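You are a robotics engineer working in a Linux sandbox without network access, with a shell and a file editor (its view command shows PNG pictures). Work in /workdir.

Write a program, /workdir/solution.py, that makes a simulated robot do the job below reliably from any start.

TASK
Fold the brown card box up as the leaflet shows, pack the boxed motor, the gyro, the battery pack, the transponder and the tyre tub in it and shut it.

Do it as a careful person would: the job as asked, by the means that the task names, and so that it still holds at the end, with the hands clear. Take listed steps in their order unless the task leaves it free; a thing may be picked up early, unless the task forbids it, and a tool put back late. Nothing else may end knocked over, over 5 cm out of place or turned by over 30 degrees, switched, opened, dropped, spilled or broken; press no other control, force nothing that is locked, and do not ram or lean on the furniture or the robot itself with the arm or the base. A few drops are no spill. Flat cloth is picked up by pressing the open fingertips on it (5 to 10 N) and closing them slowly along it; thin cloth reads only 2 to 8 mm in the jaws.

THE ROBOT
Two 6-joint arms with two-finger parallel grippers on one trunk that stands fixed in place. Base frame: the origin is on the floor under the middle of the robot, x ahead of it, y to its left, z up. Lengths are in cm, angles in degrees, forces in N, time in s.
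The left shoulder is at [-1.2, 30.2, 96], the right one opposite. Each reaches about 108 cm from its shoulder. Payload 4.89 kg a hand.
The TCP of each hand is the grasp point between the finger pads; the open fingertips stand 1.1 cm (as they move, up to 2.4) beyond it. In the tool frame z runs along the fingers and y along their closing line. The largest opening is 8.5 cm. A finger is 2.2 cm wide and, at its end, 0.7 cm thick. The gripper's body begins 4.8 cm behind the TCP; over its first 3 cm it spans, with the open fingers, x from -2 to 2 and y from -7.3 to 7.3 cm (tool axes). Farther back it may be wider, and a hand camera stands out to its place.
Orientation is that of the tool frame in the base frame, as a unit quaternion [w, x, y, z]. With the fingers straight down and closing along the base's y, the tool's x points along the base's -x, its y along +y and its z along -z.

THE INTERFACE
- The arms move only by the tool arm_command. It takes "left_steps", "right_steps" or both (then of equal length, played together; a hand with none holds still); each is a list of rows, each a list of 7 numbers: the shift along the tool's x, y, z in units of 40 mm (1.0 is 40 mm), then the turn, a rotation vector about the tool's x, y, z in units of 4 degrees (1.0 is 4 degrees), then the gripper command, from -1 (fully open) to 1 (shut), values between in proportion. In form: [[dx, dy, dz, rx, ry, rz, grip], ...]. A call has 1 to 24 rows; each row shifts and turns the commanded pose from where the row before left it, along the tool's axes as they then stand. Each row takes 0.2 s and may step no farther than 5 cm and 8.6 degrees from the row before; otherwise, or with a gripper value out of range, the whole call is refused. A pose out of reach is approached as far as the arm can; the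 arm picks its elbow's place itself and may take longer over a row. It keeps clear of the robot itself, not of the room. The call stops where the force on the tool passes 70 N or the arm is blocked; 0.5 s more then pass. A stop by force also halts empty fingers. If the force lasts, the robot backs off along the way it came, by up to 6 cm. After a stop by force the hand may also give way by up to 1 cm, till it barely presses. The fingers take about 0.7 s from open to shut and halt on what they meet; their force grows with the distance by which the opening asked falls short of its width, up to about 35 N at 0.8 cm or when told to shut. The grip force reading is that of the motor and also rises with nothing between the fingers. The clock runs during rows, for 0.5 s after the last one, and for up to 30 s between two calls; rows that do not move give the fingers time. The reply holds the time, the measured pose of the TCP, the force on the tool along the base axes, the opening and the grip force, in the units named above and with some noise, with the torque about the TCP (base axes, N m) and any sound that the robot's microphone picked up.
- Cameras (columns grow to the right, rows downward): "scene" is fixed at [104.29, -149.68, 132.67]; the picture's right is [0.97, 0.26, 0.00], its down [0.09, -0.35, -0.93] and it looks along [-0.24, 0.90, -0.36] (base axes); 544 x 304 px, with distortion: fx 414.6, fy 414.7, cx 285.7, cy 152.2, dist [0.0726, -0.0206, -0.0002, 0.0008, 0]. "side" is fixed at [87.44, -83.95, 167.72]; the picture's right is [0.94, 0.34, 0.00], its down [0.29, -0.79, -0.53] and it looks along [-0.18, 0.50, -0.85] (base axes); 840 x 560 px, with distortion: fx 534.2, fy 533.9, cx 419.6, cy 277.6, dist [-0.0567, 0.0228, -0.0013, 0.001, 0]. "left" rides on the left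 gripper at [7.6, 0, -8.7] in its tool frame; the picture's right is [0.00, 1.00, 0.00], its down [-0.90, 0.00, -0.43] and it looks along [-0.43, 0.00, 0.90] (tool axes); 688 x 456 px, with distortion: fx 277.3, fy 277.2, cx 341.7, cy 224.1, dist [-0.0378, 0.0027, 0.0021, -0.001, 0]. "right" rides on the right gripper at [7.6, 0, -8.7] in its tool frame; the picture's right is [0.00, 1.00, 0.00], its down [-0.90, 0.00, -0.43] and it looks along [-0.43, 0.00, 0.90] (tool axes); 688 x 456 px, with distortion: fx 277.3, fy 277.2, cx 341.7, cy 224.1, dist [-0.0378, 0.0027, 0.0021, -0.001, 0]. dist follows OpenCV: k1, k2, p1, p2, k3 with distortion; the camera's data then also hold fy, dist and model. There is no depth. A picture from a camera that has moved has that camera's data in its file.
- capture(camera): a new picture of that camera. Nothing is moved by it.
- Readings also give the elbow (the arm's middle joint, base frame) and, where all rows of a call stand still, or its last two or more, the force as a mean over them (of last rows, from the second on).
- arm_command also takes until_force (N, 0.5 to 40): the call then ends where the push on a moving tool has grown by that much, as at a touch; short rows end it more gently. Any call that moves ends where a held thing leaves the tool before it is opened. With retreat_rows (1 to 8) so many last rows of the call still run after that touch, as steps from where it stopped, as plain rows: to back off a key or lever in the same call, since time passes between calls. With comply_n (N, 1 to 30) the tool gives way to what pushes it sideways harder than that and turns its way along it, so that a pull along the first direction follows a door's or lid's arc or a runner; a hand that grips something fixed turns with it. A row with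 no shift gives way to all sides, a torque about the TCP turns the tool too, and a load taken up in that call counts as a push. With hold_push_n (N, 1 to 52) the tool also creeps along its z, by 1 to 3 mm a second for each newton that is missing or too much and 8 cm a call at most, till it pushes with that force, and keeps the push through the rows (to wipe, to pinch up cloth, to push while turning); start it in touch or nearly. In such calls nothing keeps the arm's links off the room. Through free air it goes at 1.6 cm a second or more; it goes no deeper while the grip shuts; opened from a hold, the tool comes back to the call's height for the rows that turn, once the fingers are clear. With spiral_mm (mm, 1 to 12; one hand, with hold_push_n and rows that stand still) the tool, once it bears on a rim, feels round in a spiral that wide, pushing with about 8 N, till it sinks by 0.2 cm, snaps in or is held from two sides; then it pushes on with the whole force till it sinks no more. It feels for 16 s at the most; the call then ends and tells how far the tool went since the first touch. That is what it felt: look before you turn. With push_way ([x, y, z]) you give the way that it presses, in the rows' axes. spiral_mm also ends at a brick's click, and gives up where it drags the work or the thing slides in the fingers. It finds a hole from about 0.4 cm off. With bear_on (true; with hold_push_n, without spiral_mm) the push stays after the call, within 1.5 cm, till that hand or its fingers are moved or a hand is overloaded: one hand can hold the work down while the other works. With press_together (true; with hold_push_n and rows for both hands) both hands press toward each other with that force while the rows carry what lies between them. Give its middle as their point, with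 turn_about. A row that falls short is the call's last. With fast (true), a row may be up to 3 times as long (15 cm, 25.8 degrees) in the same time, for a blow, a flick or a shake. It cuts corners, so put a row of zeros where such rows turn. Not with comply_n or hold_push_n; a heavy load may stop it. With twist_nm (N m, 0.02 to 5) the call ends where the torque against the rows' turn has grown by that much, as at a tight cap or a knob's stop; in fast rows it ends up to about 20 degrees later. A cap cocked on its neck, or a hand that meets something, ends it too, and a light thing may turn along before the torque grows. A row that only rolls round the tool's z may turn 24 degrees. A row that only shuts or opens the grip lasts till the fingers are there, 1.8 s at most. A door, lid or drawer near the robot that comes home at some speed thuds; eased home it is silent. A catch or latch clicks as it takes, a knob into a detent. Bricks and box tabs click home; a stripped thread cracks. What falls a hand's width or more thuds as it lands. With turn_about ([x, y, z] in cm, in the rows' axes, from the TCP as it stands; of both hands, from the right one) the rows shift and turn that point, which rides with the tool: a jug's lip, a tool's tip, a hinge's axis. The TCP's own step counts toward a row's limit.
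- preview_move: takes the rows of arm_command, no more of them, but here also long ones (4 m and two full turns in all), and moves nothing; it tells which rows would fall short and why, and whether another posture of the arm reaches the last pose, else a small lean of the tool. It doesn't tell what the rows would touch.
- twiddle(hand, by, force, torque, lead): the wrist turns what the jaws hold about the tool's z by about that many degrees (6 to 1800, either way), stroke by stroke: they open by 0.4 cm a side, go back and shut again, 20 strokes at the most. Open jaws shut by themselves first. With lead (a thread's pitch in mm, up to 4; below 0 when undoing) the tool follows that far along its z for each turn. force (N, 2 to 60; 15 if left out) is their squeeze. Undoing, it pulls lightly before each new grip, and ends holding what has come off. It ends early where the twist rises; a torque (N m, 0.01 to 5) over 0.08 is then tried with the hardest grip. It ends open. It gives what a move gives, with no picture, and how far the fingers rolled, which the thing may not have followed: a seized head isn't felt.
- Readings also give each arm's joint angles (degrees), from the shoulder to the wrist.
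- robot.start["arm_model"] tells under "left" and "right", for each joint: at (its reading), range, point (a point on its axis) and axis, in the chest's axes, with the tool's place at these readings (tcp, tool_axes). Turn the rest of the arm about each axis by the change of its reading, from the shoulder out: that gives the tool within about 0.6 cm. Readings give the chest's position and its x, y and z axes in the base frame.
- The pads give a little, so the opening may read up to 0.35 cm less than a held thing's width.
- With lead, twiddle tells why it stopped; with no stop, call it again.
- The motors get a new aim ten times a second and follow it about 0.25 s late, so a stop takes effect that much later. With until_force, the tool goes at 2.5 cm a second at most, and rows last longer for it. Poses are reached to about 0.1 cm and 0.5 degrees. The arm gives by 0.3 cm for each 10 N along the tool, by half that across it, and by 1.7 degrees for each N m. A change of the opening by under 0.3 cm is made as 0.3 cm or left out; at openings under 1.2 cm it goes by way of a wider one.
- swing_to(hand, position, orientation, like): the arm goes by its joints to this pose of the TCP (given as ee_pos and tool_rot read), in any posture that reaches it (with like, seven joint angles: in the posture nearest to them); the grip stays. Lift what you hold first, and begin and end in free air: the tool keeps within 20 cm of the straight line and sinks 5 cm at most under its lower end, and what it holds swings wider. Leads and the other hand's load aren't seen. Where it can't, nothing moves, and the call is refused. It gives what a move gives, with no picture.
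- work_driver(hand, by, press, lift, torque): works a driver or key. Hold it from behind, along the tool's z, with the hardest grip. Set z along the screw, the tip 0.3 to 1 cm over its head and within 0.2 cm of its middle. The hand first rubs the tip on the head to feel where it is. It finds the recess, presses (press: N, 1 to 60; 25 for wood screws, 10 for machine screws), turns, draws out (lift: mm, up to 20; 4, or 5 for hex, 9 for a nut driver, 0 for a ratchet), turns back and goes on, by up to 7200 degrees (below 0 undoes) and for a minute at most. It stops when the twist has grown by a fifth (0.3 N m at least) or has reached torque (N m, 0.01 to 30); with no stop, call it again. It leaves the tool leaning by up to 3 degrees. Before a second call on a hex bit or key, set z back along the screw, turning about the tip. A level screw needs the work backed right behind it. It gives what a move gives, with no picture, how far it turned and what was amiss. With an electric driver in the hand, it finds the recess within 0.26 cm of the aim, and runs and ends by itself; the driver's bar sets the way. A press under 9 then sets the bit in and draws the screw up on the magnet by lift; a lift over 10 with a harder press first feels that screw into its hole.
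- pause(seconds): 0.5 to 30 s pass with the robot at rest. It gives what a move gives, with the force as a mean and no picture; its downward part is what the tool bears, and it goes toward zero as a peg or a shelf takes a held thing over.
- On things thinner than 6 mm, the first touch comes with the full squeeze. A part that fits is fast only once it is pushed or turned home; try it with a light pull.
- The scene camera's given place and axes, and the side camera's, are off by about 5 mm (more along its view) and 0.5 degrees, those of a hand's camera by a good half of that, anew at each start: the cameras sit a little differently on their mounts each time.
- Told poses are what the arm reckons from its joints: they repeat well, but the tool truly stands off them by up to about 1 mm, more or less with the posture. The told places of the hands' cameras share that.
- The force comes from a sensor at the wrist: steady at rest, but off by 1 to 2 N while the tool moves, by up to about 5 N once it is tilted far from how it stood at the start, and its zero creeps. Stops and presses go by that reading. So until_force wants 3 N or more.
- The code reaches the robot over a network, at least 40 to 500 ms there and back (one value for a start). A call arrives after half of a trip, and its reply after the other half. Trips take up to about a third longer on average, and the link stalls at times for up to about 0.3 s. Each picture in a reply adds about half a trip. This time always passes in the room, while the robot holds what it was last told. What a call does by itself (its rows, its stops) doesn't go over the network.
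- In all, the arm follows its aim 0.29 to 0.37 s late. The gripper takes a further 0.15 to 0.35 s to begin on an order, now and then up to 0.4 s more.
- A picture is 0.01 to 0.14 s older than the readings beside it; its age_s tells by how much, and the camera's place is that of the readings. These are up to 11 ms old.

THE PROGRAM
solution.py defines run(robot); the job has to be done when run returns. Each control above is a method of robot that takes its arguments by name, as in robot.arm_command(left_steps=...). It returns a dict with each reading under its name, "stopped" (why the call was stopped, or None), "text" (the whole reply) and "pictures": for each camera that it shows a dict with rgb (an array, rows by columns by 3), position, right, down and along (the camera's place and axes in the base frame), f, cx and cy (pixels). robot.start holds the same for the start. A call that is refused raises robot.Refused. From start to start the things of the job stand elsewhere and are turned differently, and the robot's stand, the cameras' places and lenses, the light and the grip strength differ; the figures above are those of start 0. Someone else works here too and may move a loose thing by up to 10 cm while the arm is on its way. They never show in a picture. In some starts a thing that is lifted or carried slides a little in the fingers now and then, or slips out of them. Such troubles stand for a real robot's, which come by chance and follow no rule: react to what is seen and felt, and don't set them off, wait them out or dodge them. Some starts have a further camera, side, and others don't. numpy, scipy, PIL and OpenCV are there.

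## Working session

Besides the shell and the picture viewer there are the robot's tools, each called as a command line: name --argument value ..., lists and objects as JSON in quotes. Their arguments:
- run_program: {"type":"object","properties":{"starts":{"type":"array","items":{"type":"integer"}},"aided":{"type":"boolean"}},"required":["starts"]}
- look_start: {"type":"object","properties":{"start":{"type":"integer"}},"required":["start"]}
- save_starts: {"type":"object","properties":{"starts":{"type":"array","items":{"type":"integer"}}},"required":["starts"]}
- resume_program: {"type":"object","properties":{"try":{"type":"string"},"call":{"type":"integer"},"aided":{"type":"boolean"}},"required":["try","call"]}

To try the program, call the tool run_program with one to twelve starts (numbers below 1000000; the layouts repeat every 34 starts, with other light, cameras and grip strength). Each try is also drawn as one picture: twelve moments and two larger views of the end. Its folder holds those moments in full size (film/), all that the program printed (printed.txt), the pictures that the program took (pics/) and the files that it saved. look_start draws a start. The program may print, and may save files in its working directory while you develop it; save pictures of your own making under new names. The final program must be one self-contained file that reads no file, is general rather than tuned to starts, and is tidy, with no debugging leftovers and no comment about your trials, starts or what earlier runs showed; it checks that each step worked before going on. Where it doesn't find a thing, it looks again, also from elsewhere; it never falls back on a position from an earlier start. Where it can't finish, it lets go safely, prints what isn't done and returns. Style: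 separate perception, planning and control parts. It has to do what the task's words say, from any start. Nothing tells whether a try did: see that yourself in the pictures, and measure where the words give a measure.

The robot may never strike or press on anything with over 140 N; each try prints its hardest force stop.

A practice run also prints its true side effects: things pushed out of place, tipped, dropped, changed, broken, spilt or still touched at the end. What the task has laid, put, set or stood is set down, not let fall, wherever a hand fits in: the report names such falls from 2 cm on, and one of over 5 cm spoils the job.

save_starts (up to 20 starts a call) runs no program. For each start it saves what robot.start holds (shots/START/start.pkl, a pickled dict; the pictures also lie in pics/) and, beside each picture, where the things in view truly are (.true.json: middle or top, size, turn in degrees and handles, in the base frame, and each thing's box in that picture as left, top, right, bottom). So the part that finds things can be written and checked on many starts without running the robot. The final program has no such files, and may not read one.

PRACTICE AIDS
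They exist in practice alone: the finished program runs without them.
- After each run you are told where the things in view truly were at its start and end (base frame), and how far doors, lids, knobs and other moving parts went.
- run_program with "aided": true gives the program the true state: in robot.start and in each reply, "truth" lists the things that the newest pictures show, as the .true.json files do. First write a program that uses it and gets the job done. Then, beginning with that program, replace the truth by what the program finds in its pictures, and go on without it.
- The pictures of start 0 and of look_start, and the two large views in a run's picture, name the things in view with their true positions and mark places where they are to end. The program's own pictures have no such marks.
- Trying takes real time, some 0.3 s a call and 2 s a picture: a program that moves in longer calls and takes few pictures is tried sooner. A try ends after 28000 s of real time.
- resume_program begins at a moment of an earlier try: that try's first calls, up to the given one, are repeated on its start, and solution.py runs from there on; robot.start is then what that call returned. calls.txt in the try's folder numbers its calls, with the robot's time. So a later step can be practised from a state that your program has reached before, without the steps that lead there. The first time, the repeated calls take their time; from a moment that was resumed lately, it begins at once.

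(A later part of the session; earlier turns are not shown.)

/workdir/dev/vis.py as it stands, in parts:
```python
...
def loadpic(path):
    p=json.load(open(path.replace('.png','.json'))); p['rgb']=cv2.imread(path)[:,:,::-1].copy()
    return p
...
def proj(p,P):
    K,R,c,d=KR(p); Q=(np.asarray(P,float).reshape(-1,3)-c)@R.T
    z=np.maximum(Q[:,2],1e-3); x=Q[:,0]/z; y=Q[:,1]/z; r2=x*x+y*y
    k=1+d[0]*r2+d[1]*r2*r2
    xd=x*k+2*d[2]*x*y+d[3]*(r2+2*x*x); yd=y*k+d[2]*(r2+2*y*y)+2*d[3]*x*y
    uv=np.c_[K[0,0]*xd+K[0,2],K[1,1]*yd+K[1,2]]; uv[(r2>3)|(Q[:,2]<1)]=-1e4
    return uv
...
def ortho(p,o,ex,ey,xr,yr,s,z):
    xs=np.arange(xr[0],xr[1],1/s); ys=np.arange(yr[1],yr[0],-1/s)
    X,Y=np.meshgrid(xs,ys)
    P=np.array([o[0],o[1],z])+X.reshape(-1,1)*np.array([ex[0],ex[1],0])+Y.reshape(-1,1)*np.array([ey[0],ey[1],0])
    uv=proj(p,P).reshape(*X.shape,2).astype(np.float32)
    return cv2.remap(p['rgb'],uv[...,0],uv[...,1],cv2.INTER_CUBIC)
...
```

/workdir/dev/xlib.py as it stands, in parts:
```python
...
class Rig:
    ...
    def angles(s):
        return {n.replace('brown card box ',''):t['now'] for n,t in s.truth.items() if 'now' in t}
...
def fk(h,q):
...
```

run_program --starts '[0]' --aided true

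```text
start 0: the program ran to its end; ended at 18 s after 10 calls; force stops 0; side effects: none; picture: runs/019_start0/film.png
truly, at the start (base frame, cm): brown card box middle [80.3, -33.7, 74.1], turned 41.0 degrees; boxed motor middle [106.7, -54.8, 75.2], turned 19.0 degrees; brown card box inside top [80.2, -33.6, 74.3], turned 41.0 degrees; gyro middle [102.7, -35.6, 75.0], turned 107.0 degrees; battery pack middle [97.3, -52.7, 75.2], turned 117.0 degrees; transponder middle [43.2, 2.0, 75.0], turned 131.0 degrees; tyre tub middle [45.0, -9.5, 75.1], turned 168.0 degrees; brown card box lid flap middle [61.7, -12.1, 74.1], turned to 0.0 degrees (shut 90.0, open 0.0); brown card box lid middle [67.6, -19.0, 74.1], turned to 0.0 degrees (shut 90.0, open 0.0); brown card box right lid wing middle [75.9, -11.5, 74.1], turned to 0.0 degrees (shut 90.0, open 0.0); brown card box left lid wing middle [59.0, -26.0, 74.1], turned to 0.0 degrees (shut 90.0, open 0.0); card box leaflet middle [89.8, -9.1, 88.5], turned -45.0 degrees; brown card box back wall middle [73.8, -26.1, 74.1], turned to -0.0 degrees (shut 90.0, open 0.0); brown card box left back ear middle [64.6, -34.1, 74.1], turned to 0.0 degrees (shut 90.0, open 0.0); brown card box right back ear middle [83.1, -18.2, 74.1], turned to 0.0 degrees (shut 90.0, open 0.0); brown card box left side middle [71.0, -41.7, 74.1], turned to 0.0 degrees (shut 90.0, open 0.0)
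truly, at the end (base frame, cm): brown card box middle [80.3, -33.7, 74.1], turned 41.0 degrees; boxed motor middle [106.7, -54.8, 75.2], turned 19.0 degrees; brown card box inside top [80.2, -33.6, 74.3], turned 41.0 degrees; gyro middle [102.7, -35.6, 75.0], turned 107.0 degrees; battery pack middle [97.3, -52.7, 75.2], turned 117.0 degrees; transponder middle [43.2, 2.0, 75.0], turned 131.0 degrees; tyre tub middle [45.0, -9.5, 75.1], turned 168.0 degrees; brown card box lid flap middle [61.7, -12.1, 74.1], turned to 0.0 degrees (shut 90.0, open 0.0); brown card box left lid wing middle [59.0, -26.0, 74.1], turned to 0.0 degrees (shut 90.0, open 0.0); brown card box lid middle [67.6, -19.0, 74.1], turned to 0.0 degrees (shut 90.0, open 0.0); brown card box right lid wing middle [75.9, -11.5, 74.1], turned to 0.0 degrees (shut 90.0, open 0.0); brown card box left back ear middle [64.6, -34.1, 74.1], turned to 0.0 degrees (shut 90.0, open 0.0); brown card box back wall middle [73.8, -26.1, 74.1], turned to -0.0 degrees (shut 90.0, open 0.0); card box leaflet middle [89.8, -9.1, 88.5], turned -45.0 degrees; brown card box right back ear middle [83.1, -18.2, 74.1], turned to 0.0 degrees (shut 90.0, open 0.0)
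truly, parts that move: brown card box lid flap turns from 90 (shut) to 0 (open) degrees: 0 at the start, 0 to 0 on the way, 0 at the end; brown card box lid turns from 90 (shut) to 0 (open) degrees: 0 at the start, 0 to 0 on the way, 0 at the end; brown card box right lid wing turns from 90 (shut) to 0 (open) degrees: 0 at the start, 0 to 0 on the way, 0 at the end; brown card box left lid wing turns from 90 (shut) to 0 (open) degrees: 0 at the start, 0 to 0 on the way, 0 at the end; brown card box back wall turns from 90 (shut) to 0 (open) degrees: -0 at the start, -0 to -0 on the way, -0 at the end; brown card box left back ear turns from 90 (shut) to 0 (open) degrees: 0 at the start, 0 to 0 on the way, 0 at the end; brown card box right back ear turns from 90 (shut) to 0 (open) degrees: 0 at the start, 0 to 0 on the way, 0 at the end; brown card box left side turns from 90 (shut) to 0 (open) degrees: 0 at the start, 0 to 0 on the way, 0 at the end
[55.01, 4.98, 105.04] [0.0, 0.708, 0.706, 0.0]
[55.01, 4.98, 105.04] [0.0, 0.708, 0.706, 0.0]
[55.01, 4.98, 105.04] [0.0, 0.708, 0.706, 0.0]
[55.0, 4.98, 105.06] [0.001, 0.0, 1.0, 0.001]
```

```bash
cd /workdir/dev; ls ../runs/019_start0/pics | grep png; cat > ../tmp/sil.py <<'E'
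import sys; sys.path.insert(0,'/workdir/dev')
from vis import *
import glob
fs=sorted(f for f in glob.glob('/workdir/runs/019_start0/pics/*_right.png') if '000_' not in f)
out=[]
s=14
for f in fs:
    p=loadpic(f)
    xs=np.arange(-12,12,1/s); zs=np.arange(28,-4,-1/s)
    X,Zz=np.meshgrid(xs,zs)
    P=np.c_[55+X.ravel(),np.full(X.size,5.),105.04+Zz.ravel()]
    uv=proj(p,P).reshape(*X.shape,2).astype(np.float32)
    im=cv2.remap(p['rgb'],uv[...,0],uv[...,1],cv2.INTER_CUBIC)
    im=np.clip(255*(im/255.)**0.6,0,255).astype(np.uint8)
    for x in range(-12,12,2): im[:,int((x+12)*s)]=im[:,int((x+12)*s)]*0.6+np.array([100,0,0])
    for z in range(-4,28,2): im[min(im.shape[0]-1,int((28-z)*s))]=im[min(im.shape[0]-1,int((28-z)*s))]*0.6+np.array([100,0,0] if z else [0,100,0])
    out.append(im)
cv2.imwrite('/workdir/tmp/a.png',np.hstack(out)[:,:,::-1])
E
python3 ../tmp/sil.py
```

```text
000_left.png
000_right.png
000_scene.png
000_side.png
005_right.png
007_right.png
010_right.png
012_right.png
```

View /workdir/tmp/a.png

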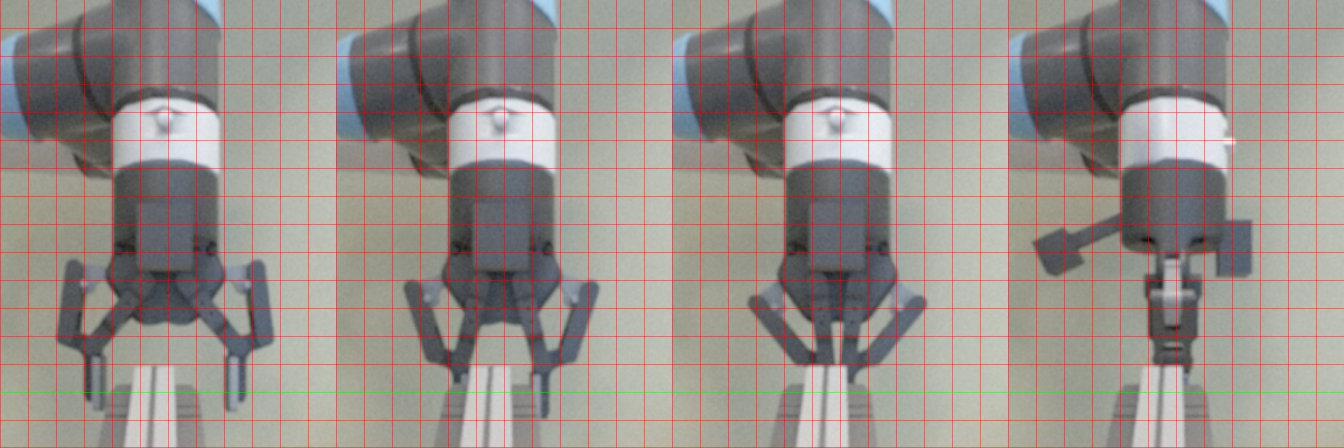

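```bash
cd /workdir; python3 - <<'E'
import pickle,numpy as np
for s in range(34):
    st=pickle.load(open(f'shots/{s}/start.pkl','rb'))
    if s<34: print(s,np.round(st['left_joint angles']).astype(int).tolist(),np.round(st['right_joint angles']).astype(int).tolist(),np.round(st['left_ee_pos']).astype(int).tolist(),np.round(st['right_ee_pos']).astype(int).tolist(), st['chest position'])
E
cat tmp/geo.py | head -30
```

```text
0 [32, 27, 0, 81, 108, 90, 32] [-30, -12, 0, 118, 106, 90, -30] [56, -4, 97] [46, -50, 103] [0.01, -0.01, 96.0]
1 [23, 15, 0, 87, 102, 90, 23] [-14, 1, 0, 105, 105, 90, -14] [56, 7, 105] [56, -41, 104] [-0.01, 0.0, 96.01]
2 [26, 18, 0, 79, 97, 90, 26] [-27, 6, 0, 100, 106, 90, -27] [56, 3, 107] [58, -54, 103] [-0.0, 0.0, 96.0]
3 [22, 30, 0, 73, 103, 90, 22] [-8, -9, 0, 112, 104, 90, -8] [65, 3, 100] [49, -34, 104] [-0.01, 0.0, 96.0]
4 [-38, -26, 0, 127, 102, 90, -38] [26, 17, 0, 79, 96, 90, 26] [38, 50, 102] [56, -3, 108] [-0.01, 0.0, 96.0]
5 [30, 23, 0, 72, 95, 90, 30] [-29, -14, 0, 117, 103, 90, -29] [56, -3, 108] [45, -48, 104] [0.0, -0.01, 96.02]
6 [21, 13, 0, 85, 98, 90, 21] [-15, -14, 0, 122, 108, 90, -16] [55, 8, 108] [45, -39, 101] [-0.01, -0.01, 95.99]
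7 [28, 20, 0, 78, 99, 90, 28] [-36, 1, 0, 107, 108, 90, -36] [56, 1, 106] [53, -59, 102] [-0.0, -0.0, 96.0]
8 [24, 17, 0, 86, 103, 90, 24] [-27, -7, 0, 115, 108, 90, -27] [56, 5, 104] [50, -49, 102] [0.0, -0.01, 96.0]
9 [18, 24, 0, 81, 105, 90, 18] [-18, 7, 0, 100, 107, 90, -18] [64, 9, 100] [60, -45, 102] [-0.0, -0.0, 96.0]
10 [29, 22, 0, 78, 100, 90, 29] [-23, -10, 0, 120, 110, 90, -23] [56, -1, 105] [48, -45, 100] [0.01, 0.0, 95.99]
11 [-24, -19, 0, 117, 98, 90, -24] [29, 29, 0, 77, 105, 90, 29] [43, 44, 107] [59, 2, 99] [-0.0, 0.01, 96.0]
12 [25, 18, 0, 81, 99, 90, 25] [-25, 8, 0, 97, 105, 90, -25] [56, 4, 106] [60, -53, 104] [-0.01, 0.02, 96.0]
13 [28, 22, 0, 80, 102, 90, 28] [-22, 10, 0, 104, 114, 90, -22] [56, 0, 103] [60, -50, 98] [-0.02, 0.0, 95.99]
14 [29, 22, 0, 76, 98, 90, 29] [-34, -3, 0, 117, 113, 90, -34] [56, -1, 106] [50, -55, 99] [0.01, -0.0, 95.99]
15 [25, 18, 0, 84, 103, 90, 26] [-18, -19, 0, 117, 98, 90, -18] [56, 3, 103] [44, -40, 106] [0.01, 0.02, 96.01]
16 [18, 24, 0, 80, 104, 90, 18] [-23, 11, 0, 99, 110, 90, -23] [64, 9, 101] [62, -51, 100] [0.0, -0.0, 95.99]
17 [25, 18, 0, 86, 105, 90, 25] [-35, -17, 0, 118, 100, 90, -35] [56, 4, 102] [43, -52, 105] [0.01, -0.01, 95.99]
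18 [29, 23, 0, 78, 101, 90, 29] [-22, 6, 0, 107, 113, 90, -22] [56, -1, 104] [58, -48, 98] [0.03, 0.01, 96.0]
19 [25, 18, 0, 85, 103, 90, 25] [-24, -21, 0, 126, 105, 90, -24] [56, 4, 103] [41, -43, 101] [0.01, -0.02, 96.0]
20 [23, 30, 0, 75, 105, 90, 23] [-30, 2, 0, 111, 113, 90, -30] [65, 3, 99] [54, -54, 99] [0.0, 0.0, 95.99]
21 [29, 23, 0, 82, 105, 90, 29] [-22, -19, 0, 118, 98, 90, -22] [56, -1, 101] [43, -43, 106] [-0.0, 0.02, 95.99]
22 [25, 18, 0, 84, 102, 90, 25] [-23, -16, 0, 117, 101, 90, -23] [56, 4, 104] [45, -44, 105] [-0.01, 0.0, 96.02]
23 [19, 29, 0, 77, 106, 90, 19] [-16, 6, 0, 110, 115, 90, -16] [66, 7, 98] [57, -43, 97] [-0.02, -0.0, 95.98]
24 [20, 12, 0, 90, 101, 90, 20] [-20, -6, 0, 116, 110, 90, -20] [55, 10, 106] [51, -44, 101] [-0.0, 0.0, 96.0]
25 [20, 27, 0, 80, 107, 90, 20] [-24, 4, 0, 104, 108, 90, -24] [64, 7, 98] [57, -51, 102] [0.02, -0.01, 96.01]
26 [-48, -28, 0, 130, 102, 90, -48] [36, 18, 0, 90, 108, 90, 35] [35, 54, 101] [47, 4, 100] [-0.01, 0.0, 96.02]
27 [28, 21, 0, 76, 97, 90, 28] [-20, -1, 0, 110, 110, 90, -21] [56, 0, 106] [54, -46, 101] [-0.01, -0.01, 95.99]
28 [-26, -11, 0, 112, 101, 90, -26] [30, 25, 0, 80, 105, 90, 30] [48, 48, 106] [56, 3, 101] [0.01, -0.01, 95.99]
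29 [28, 22, 0, 81, 103, 90, 28] [-25, -15, 0, 115, 100, 90, -25] [56, 0, 102] [46, -46, 106] [-0.01, -0.01, 96.0]
30 [30, 22, 0, 75, 98, 90, 30] [-28, -7, 0, 120, 113, 90, -28] [56, -2, 106] [48, -49, 99] [0.01, -0.01, 96.01]
31 [23, 27, 0, 76, 103, 90, 23] [-28, -4, 0, 118, 114, 90, -28] [63, 3, 101] [50, -50, 98] [0.01, 0.01, 96.01]
32 [30, 23, 0, 77, 101, 90, 30] [-16, -7, 0, 110, 103, 90, -16] [56, -2, 104] [51, -41, 105] [-0.0, -0.0, 96.0]
33 [30, 26, 0, 83, 108, 90, 30] [-34, -4, 0, 118, 114, 90, -34] [56, -3, 98] [49, -55, 98] [0.01, 0.01, 96.0]
import json,pickle,glob,numpy as np,cv2,collections
acc=collections.defaultdict(list)
for s in range(34):
    th={}
    for f in glob.glob(f'shots/{s}/pics/*.true.json'):
        for t in json.load(open(f))['things']: th[t['name']]=t
    b=th['brown card box']
    # accurate yaw from pivots
    a=np.array(th['brown card box lid flap']['pivot'][:2])-np.array(b['centre'][:2]) if 'brown card box lid flap' in th else None
    if a is None: continue
    yaw=np.arctan2(a[1],a[0])-np.pi/2
    R=np.array([[np.cos(yaw),-np.sin(yaw),0],[np.sin(yaw),np.cos(yaw),0],[0,0,1]])
    c=np.array(b['centre'])
    for n,t in th.items():
        if 'brown' in n:
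            for k in ('centre','pivot','top'):
                if k in t: acc[n,k].append(R.T@(np.array(t[k])-c))
            if 'handles' in t: acc[n,'handle'].append(R.T@(np.array(t['handles'][0])-c))
            if 'axis' in t: acc[n,'axis'].append(R.T@np.array(t['axis'])); acc[n,'so'].append(t['shut_open'])
    print(s,b['yaw'],round(np.degrees(yaw),1),end=' | ')
print()
for k,v in sorted(acc.items()): print(k,len(v),np.round(np.mean(v,0),2),np.round(np.std(v,0),2))
```

```bash
mkdir -p /workdir/src; cd /workdir/src
cat > a_geometry.py <<'E'
"""Folds the card box as its leaflet shows, packs the five parts in it and shuts it.

Lengths are in cm, angles in degrees and forces in N; poses are 4 x 4 matrices.
"""
import itertools
from dataclasses import dataclass, replace

import cv2
import numpy as np
from scipy.optimize import least_squares
from scipy.spatial.transform import Rotation

X, Y, Z = np.eye(3)
HANDS = ("left", "right")


class Trouble(Exception):
    """A step that cannot be done or did not work."""


# ======================================================================================
# Geometry
# ======================================================================================

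def sin(degrees):
    return np.sin(np.radians(degrees))


def cos(degrees):
    return np.cos(np.radians(degrees))


def bearing(vector):
    return float(np.degrees(np.arctan2(vector[1], vector[0])))


def heading(degrees):
    return np.array([cos(degrees), sin(degrees), 0.0])


def wrapped(degrees, period=360.0):
    return (degrees + period / 2) % period - period / 2


def unit(vector):
    vector = np.asarray(vector, float)
    return vector / np.linalg.norm(vector)


def turn(axis, degrees):
    return Rotation.from_rotvec(unit(axis) * np.radians(degrees)).as_matrix()


def pose(position, rotation=np.eye(3)):
    result = np.eye(4)
    result[:3, :3], result[:3, 3] = rotation, position
    return result


def swing(point, axis, degrees):
    """The motion that turns space about the line through point."""
    rotation = turn(axis, degrees)
    return pose(point - rotation @ point, rotation)


def frame(z, y):
    """The rotation with this z axis whose y axis lies nearest to y."""
    z = unit(z)
    y = unit(y - z * np.dot(y, z))
    return np.column_stack([np.cross(y, z), y, z])


def carry(motion, points):
    return np.asarray(points, float) @ motion[:3, :3].T + motion[:3, 3]


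def shifted(place, by):
    return pose(place[:3, 3] + by, place[:3, :3])


def turn_between(start, end):
    """The rotation vector, in degrees and in the axes of start, that leads to end."""
    return np.degrees(Rotation.from_matrix(start[:3, :3].T @ end[:3, :3]).as_rotvec())


def gap(start, end):
    return np.linalg.norm(end[:3, 3] - start[:3, 3]), np.linalg.norm(turn_between(start, end))


def blend(start, end, share):
    rotation = Rotation.from_rotvec(np.radians(turn_between(start, end)) * share).as_matrix()
    return pose(start[:3, 3] + share * (end[:3, 3] - start[:3, 3]), start[:3, :3] @ rotation)


E
cat > c_arm.py <<'E'
# ======================================================================================
# Model of the arms and the room
# ======================================================================================

OPEN = 8.5
PAD_HALF_WIDTH = 1.1
UPPER_ARM, FOREARM, SHOULDER_SHIFT, WRIST_SHIFT, WRIST_LINK, TOOL_LENGTH = 42.5, 39.2, 13.8, 13.35, 10.0, 24.21
MIRROR = {"left": -1.0, "right": 1.0}
SHOULDER = {"left": np.array([6.0, 42.0, 96.0]), "right": np.array([6.0, -42.0, 96.0])}
JOINT_LOW = np.array([-120.0, -70.0, 16.0, -55.0, 14.0, -171.0])
JOINT_HIGH = np.array([120.0, 100.0, 143.0, 262.0, 164.0, 171.0])
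FINGER_BALLS = 4


def other(hand):
    return HANDS[1 - HANDS.index(hand)]


def tip_length(width):
    """How far the fingertips stand beyond the TCP at this opening."""
    return np.sqrt(5.715 ** 2 - (np.asarray(width) / 2 - 0.54) ** 2) - 3.25


@dataclass
class Waypoint:
    """A pose of the TCP with the opening of the fingers."""
    place: np.ndarray
    width: float

    def moved(self, motion):
        return Waypoint(motion @ self.place, self.width)

    def shifted(self, by):
        return Waypoint(shifted(self.place, by), self.width)

    def rolled(self):
        """The same grip with the two fingers changed over."""
        return Waypoint(self.place @ pose(np.zeros(3), turn(Z, 180)), self.width)


def fingertip_at(point, along, closing, width, finger=0):
    """Puts the end of one pad (finger 1 or -1), or the middle between them (0), at a point."""
    rotation = frame(along, closing)
    return Waypoint(pose(point - rotation @ [0, finger * width / 2, tip_length(width)], rotation), width)


def refined(path, step, angle):
    """The path with waypoints added so that none lies farther than step or angle from the last."""
    result = [path[0]]
    for start, end in zip(path, path[1:]):
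        length, turned = gap(start.place, end.place)
        count = max(1, int(np.ceil(max(length / step, turned / angle) - 1e-6)))
        for share in np.arange(1, count + 1) / count:
            result.append(Waypoint(blend(start.place, end.place, share),
                                   start.width + share * (end.width - start.width)))
    return result


def arm_plane(hand, swivel):
    """The way that the arm points, and the way from it to the robot's middle."""
    angle = MIRROR[hand] * swivel
    zero = np.zeros_like(angle)
    return (np.stack([cos(angle), sin(angle), zero], -1),
            MIRROR[hand] * np.stack([-sin(angle), cos(angle), zero], -1))


def arm_chain(hand, joints):
    """Points and directions along the arm, and the TCP's poses, for rows of six joint angles."""
    out, inward = arm_plane(hand, joints[:, 0])

    def pointing(angle):
        return out * sin(angle)[:, None] + Z * cos(angle)[:, None]

    pitch = joints[:, 1] + joints[:, 2] - joints[:, 3] + 90
    link = pointing(pitch)
    elbow = SHOULDER[hand] + UPPER_ARM * pointing(joints[:, 1])
    wrist = elbow + FOREARM * pointing(joints[:, 1] + joints[:, 2])
    along = pointing(pitch + 90) * sin(joints[:, 4:5]) + inward * cos(joints[:, 4:5])
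    roll = MIRROR[hand] * joints[:, 5:6]
    x_axis = -link * cos(roll) - np.cross(along, link) * sin(roll)
    places = np.tile(np.eye(4), (len(joints), 1, 1))
    places[:, :3, :3] = np.stack([x_axis, np.cross(along, x_axis), along], -1)
    places[:, :3, 3] = wrist + WRIST_SHIFT * inward + WRIST_LINK * link + TOOL_LENGTH * along
    return elbow, wrist, inward, link, places


def joints_for(hand, places):
    """Joint angles for poses of the TCP; rows of NaN where the arm cannot work in comfort."""
    places = np.asarray(places)
    along = places[:, :3, 2]
    centre = places[:, :3, 3] - TOOL_LENGTH * along - SHOULDER[hand]
    with np.errstate(invalid="ignore"):
        aside = np.arcsin(WRIST_SHIFT / np.hypot(centre[:, 0], centre[:, 1]))
        swivel = np.degrees(MIRROR[hand] * np.arctan2(centre[:, 1], centre[:, 0]) - aside)
        out, inward = arm_plane(hand, swivel)
        pitch = np.degrees(np.arctan2((along * out).sum(1), along[:, 2])) - 90
        link = out * sin(pitch)[:, None] + Z * cos(pitch)[:, None]
        wrist = centre - WRIST_LINK * link
        ahead, above = (wrist * out).sum(1), wrist[:, 2]
        elbow = np.degrees(np.arccos((ahead ** 2 + above ** 2 - UPPER_ARM ** 2 - FOREARM ** 2)
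                                     / (2 * UPPER_ARM * FOREARM)))
        lift = np.degrees(np.arctan2(ahead, above)
                          - np.arctan2(FOREARM * sin(elbow), UPPER_ARM + FOREARM * cos(elbow)))
        x_axis = places[:, :3, 0]
        roll = np.arctan2(-(x_axis * np.cross(along, link)).sum(1), -(x_axis * link).sum(1))
        joints = np.stack([swivel, lift, elbow, (lift + elbow - pitch + 166.5) % 360 - 76.5,
                           np.degrees(np.arccos((along * inward).sum(1))),
                           MIRROR[hand] * np.degrees(roll)], -1)
        fine = ((joints > JOINT_LOW) & (joints < JOINT_HIGH)).all(1) & (ahead > 20)
    joints[~fine] = np.nan
    return joints


def gripper_balls(widths):
    """Balls in the tool frame that cover the gripper and its camera; the fingers come first."""
    half, tip = widths / 2, tip_length(widths)
    knuckle, crank = (half + 2.3, tip - 4.9), (5.6 + 0.24 * half, -6.4 - 0.56 * half)
    paired = [(half + 0.5, tip - 1.0, 1.15), (half + 0.9, tip - 3.0, 1.4), (*knuckle, 1.8), (*crank, 1.3),
              ((knuckle[0] + crank[0]) / 2, (knuckle[1] + crank[1]) / 2, 1.5), (2.0, -7.2, 2.4)]
    balls = [(0, side * y, z, radius) for y, z, radius in paired for side in (1, -1)]
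    balls += [(0, 0, z, 4.1) for z in (-11.5, -15.0, -19.5, -24.2, -27.0)]
    balls += [(-4.4, 0, -10.3, 2.6), (5.2, 0, -11.3, 1.4), (8.3, 0, -10.0, 2.3)]
    centres = np.stack([np.stack(np.broadcast_arrays(widths, *ball[:3])[1:], -1) for ball in balls], 1)
    return centres, np.array([ball[3] for ball in balls])


def arm_balls(hand, joints, widths):
    """Centres (postures x balls x 3) and radii of balls that cover the whole arm."""
    elbow, wrist, inward, link, places = arm_chain(hand, joints)
    local, radii = gripper_balls(np.broadcast_to(np.asarray(widths, float), len(joints)))
    gripper = np.einsum("nij,nkj->nki", places[:, :3, :3], local) + places[:, None, :3, 3]
    shoulder = np.broadcast_to(SHOULDER[hand], elbow.shape)
    links = [(wrist + WRIST_SHIFT * inward + at * link, 4.2) for at in (-2.5, 2.0, 6.0)]
    links += [(wrist + at * inward, 4.3) for at in (-2.5, 3.0, 8.0)]
    links += [(wrist + share * (elbow - wrist), 4.6) for share in np.arange(0.14, 0.9, 0.14)]
    links += [(elbow + at * inward, 6.4) for at in (0.0, 7.0, 14.0)]
    links += [(elbow + share * (shoulder - elbow) + SHOULDER_SHIFT * inward, 6.2) for share in (0.2, 0.4, 0.6, 0.8, 1.0)]
    links += [(shoulder, 8.0), (shoulder - 10 * Z, 8.0)]
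    return (np.concatenate([gripper, np.stack([centre for centre, _ in links], 1)], 1),
            np.concatenate([radii, [radius for _, radius in links]]))


def block(place, low, high):
    """A cuboid given by two corners in the axes of place: its middle's pose and its half sizes."""
    low, high = np.asarray(low, float), np.asarray(high, float)
    return place @ pose((low + high) / 2), np.abs(high - low) / 2


def block_clearance(balls, blocks):
    """For each posture, the least distance between its balls and the blocks."""
    centres, radii = balls
    least = np.full(len(centres), np.inf)
    for place, half in blocks:
        outside = np.maximum(np.abs((centres - place[:3, 3]) @ place[:3, :3]) - half, 0)
        least = np.minimum(least, (np.sqrt((outside ** 2).sum(-1)) - radii).min(1))
    return least


def ball_clearance(balls, others):
    """For each posture, the least distance between its balls and all postures of the others."""
    centres, radii = balls
    far, far_radii = others[0].reshape(-1, 3), np.tile(others[1], len(others[0]))
    least = []
    for part in np.array_split(centres, 1 + centres.size * len(far) // 6_000_000):
        squares = (part ** 2).sum(-1)[..., None] + (far ** 2).sum(-1) - 2 * part @ far.T
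        least.append(((np.sqrt(np.maximum(squares, 0)) - far_radii).min(2) - radii).min(1))
    return np.concatenate(least)


@dataclass
class Room:
    """The table's frame has x along the table, y toward the wall and its origin on the front edge."""
    table: np.ndarray
    leaflet: np.ndarray

    DEPTH, WALL, NEAR_END, FAR_END = 49.5, 50.5, 20.0, 120.0
    LEAFLET_SIZE, LEAFLET_LEAN = (42.0, 32.0), 25.0

    @property
    def top(self):
        return self.table[2, 3]

    def fixtures(self):
        width, height = self.LEAFLET_SIZE
        sheet = self.leaflet @ pose(np.zeros(3), turn(X, -self.LEAFLET_LEAN))
        return [block(self.table, (-150, self.WALL, -100), (250, self.WALL + 50, 200)),
                block(sheet, (-width / 2, 0, 0), (width / 2, 15, height))]

    def clearance(self, balls):
        """The least distance of each posture from the wall, the leaflet, the table and the chest."""
        centres, radii = balls
        above_table = (centres[:, FINGER_BALLS:, 2] - radii[FINGER_BALLS:]).min(1) - self.top
        chest = [block(np.eye(4), (-11, -57, 60), (20, 57, 79.8))]
        return np.minimum.reduce([above_table, block_clearance(balls, self.fixtures()),
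                                  block_clearance((centres[:, :-2], radii[:-2]), chest)])


E
cat > b_box.py <<'E'
# ======================================================================================
# Model of the box
# ======================================================================================
# The box's frame lies on the table under the middle of its floor: y points to the lid and
# x to the right side. Panels are given as they lie in the flat blank.

CARD = 0.3
CREASE_HEIGHT = CARD / 2
SIDE_X, SIDE_EDGE = 9.65, 14.8
EAR_Y, EAR_END = 7.07, 13.0
WALL_Y, WALL_HEIGHT = 7.4, 5.12
TOP_Y, INNER_Y, INNER_END = 12.5, 13.2, 18.2
LID_Y, FLAP_Y, FLAP_END = 12.52, 26.3, 30.6
WING_X, WING_EDGE = 9.2, 13.6


@dataclass
class Panel:
    """The panel hangs on its parent by a crease through hinge and lies beyond it toward outward."""
    parent: str
    hinge: np.ndarray
    outward: np.ndarray
    outline: list

    @property
    def axis(self):
        return np.cross(self.outward, Z)


def box_panels():
    def panel(parent, x, y, outward, outline):
        return Panel(parent, np.array([x, y, CREASE_HEIGHT]), outward, outline)

    def strip(half_width, start, end, end_half_width=None):
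        last = end_half_width or half_width
        return [(-half_width, start), (half_width, start), (last, end), (-last, end)]

    panels = {
        "floor": panel(None, 0, 0, X, strip(SIDE_X, -WALL_Y, WALL_Y)),
        "front": panel("floor", 0, -WALL_Y, -Y, strip(SIDE_X, -WALL_Y, -TOP_Y)),
        "top": panel("front", 0, -TOP_Y, -Y, strip(9.4, -TOP_Y, -INNER_Y)),
        "inner": panel("top", 0, -INNER_Y, -Y, strip(9.4, -INNER_Y, -INNER_END)),
        "back": panel("floor", 0, WALL_Y, Y, strip(SIDE_X, WALL_Y, LID_Y)),
        "lid": panel("back", 0, LID_Y, Y, strip(WING_X, LID_Y, FLAP_Y)),
        "flap": panel("lid", 0, FLAP_Y, Y, strip(8.8, FLAP_Y, FLAP_END, 7.7)),
    }
    for side, sign in SIDES.items():
        panels[side] = panel("floor", sign * SIDE_X, 0, sign * X, [
            (sign * x, y) for x, y in ((SIDE_X, -EAR_Y), (SIDE_EDGE, -EAR_Y), (SIDE_EDGE, EAR_Y), (SIDE_X, EAR_Y))])
        for end, way in ENDS.items():
            panels[f"{side} {end} ear"] = panel(side, sign * SIDE_X, way * EAR_Y, way * Y, [
                (sign * x, way * y) for x, y in ((10.1, EAR_Y), (14.7, EAR_Y), (14.7, 11.2), (13.2, EAR_END),
                                                 (10.1, EAR_END))])
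        panels[f"{side} wing"] = panel("lid", sign * WING_X, 20, sign * X, [
            (sign * x, y) for x, y in ((WING_X, 13.0), (11.6, 14.2), (WING_EDGE, 17.5), (WING_EDGE, 24.0),
                                       (WING_X, 25.7))])
    return panels


SIDES = {"left": -1, "right": 1}
ENDS = {"front": -1, "back": 1}
PANELS = box_panels()


def sprung_back(folded):
    """The angle at which a crease rests after it was folded so far."""
    return max(0.0, 0.58 * (folded - 8))


@dataclass
class Box:
    """Where the box stands and how far each crease is folded."""
    place: np.ndarray
    folds: dict

    def folded(self, folds):
        return Box(self.place, {**self.folds, **folds})

    def motions(self):
        """For each panel, what takes it from the flat blank's axes to the base frame."""
        motions = {None: self.place}
        for name, panel in PANELS.items():
            motions[name] = motions[panel.parent] @ swing(panel.hinge, panel.axis, self.folds.get(name, 0.0))
        return motions

    def blocks(self, without=()):
        motions = self.motions()
        return [block(motions[name], (*np.min(panel.outline, 0), 0), (*np.max(panel.outline, 0), CARD))
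                for name, panel in PANELS.items() if name not in without]


E
cd /workdir; cat > tmp/t1.py <<'E'
import sys,json,pickle; sys.path.insert(0,'dev')
exec(open('src/a_geometry.py').read()+open('src/b_box.py').read()+open('src/c_arm.py').read())
st=pickle.load(open('shots/0/start.pkl','rb'))
for h in HANDS:
    q=st[h+'_joint angles']; q=np.array([q[:2]+q[3:]])
    T=arm_chain(h,q)[-1]; print(T[0].round(2), st[h+'_ee_pos'], joints_for(h,T), q)
q=np.array([[10,20,80,140,60,50.]])
import xlib
print(xlib.fk('right',q[0])['T']-arm_chain('right',q)[-1][0], joints_for('right',arm_chain('right',q)[-1]))
from vis import *
p=loadpic('runs/003_start0/pics/002_right.png')
c=np.array([80.3,-33.7]); ex=heading(41); ey=heading(131); s=20
im=ortho(p,c,ey,-ex,(-21,33),(-17,17),s,74.3).copy()
for n,pn in PANELS.items():
    pts=np.array([[(y+21)*s,(17+x)*s] for x,y in pn.outline])
    for a in pts: cv2.circle(im,tuple(np.round(a).astype(int).tolist()),2,(255,0,0),-1)
cv2.imwrite('tmp/a.png',im[:,:,::-1])
E
python3 tmp/t1.py | tail -8
```

```text
[[-1.0000e+00  0.0000e+00  0.0000e+00  4.6310e+01]
 [ 0.0000e+00  1.0000e+00  1.0000e-02 -4.9820e+01]
 [-0.0000e+00  1.0000e-02 -1.0000e+00  1.0254e+02]
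 [ 0.0000e+00  0.0000e+00  0.0000e+00  1.0000e+00]] [46.36, -49.75, 102.6] [[-30.2 -12.1 118.1 106.   89.6 -30. ]] [[-30.2 -12.1 118.1 106.   89.6 -30. ]]
[[ 0.  0.  0.  0.]
 [ 0.  0.  0.  0.]
 [ 0. -0.  0.  0.]
 [ 0.  0.  0.  0.]] [[ 10.  20.  80. 140.  60.  50.]]
```

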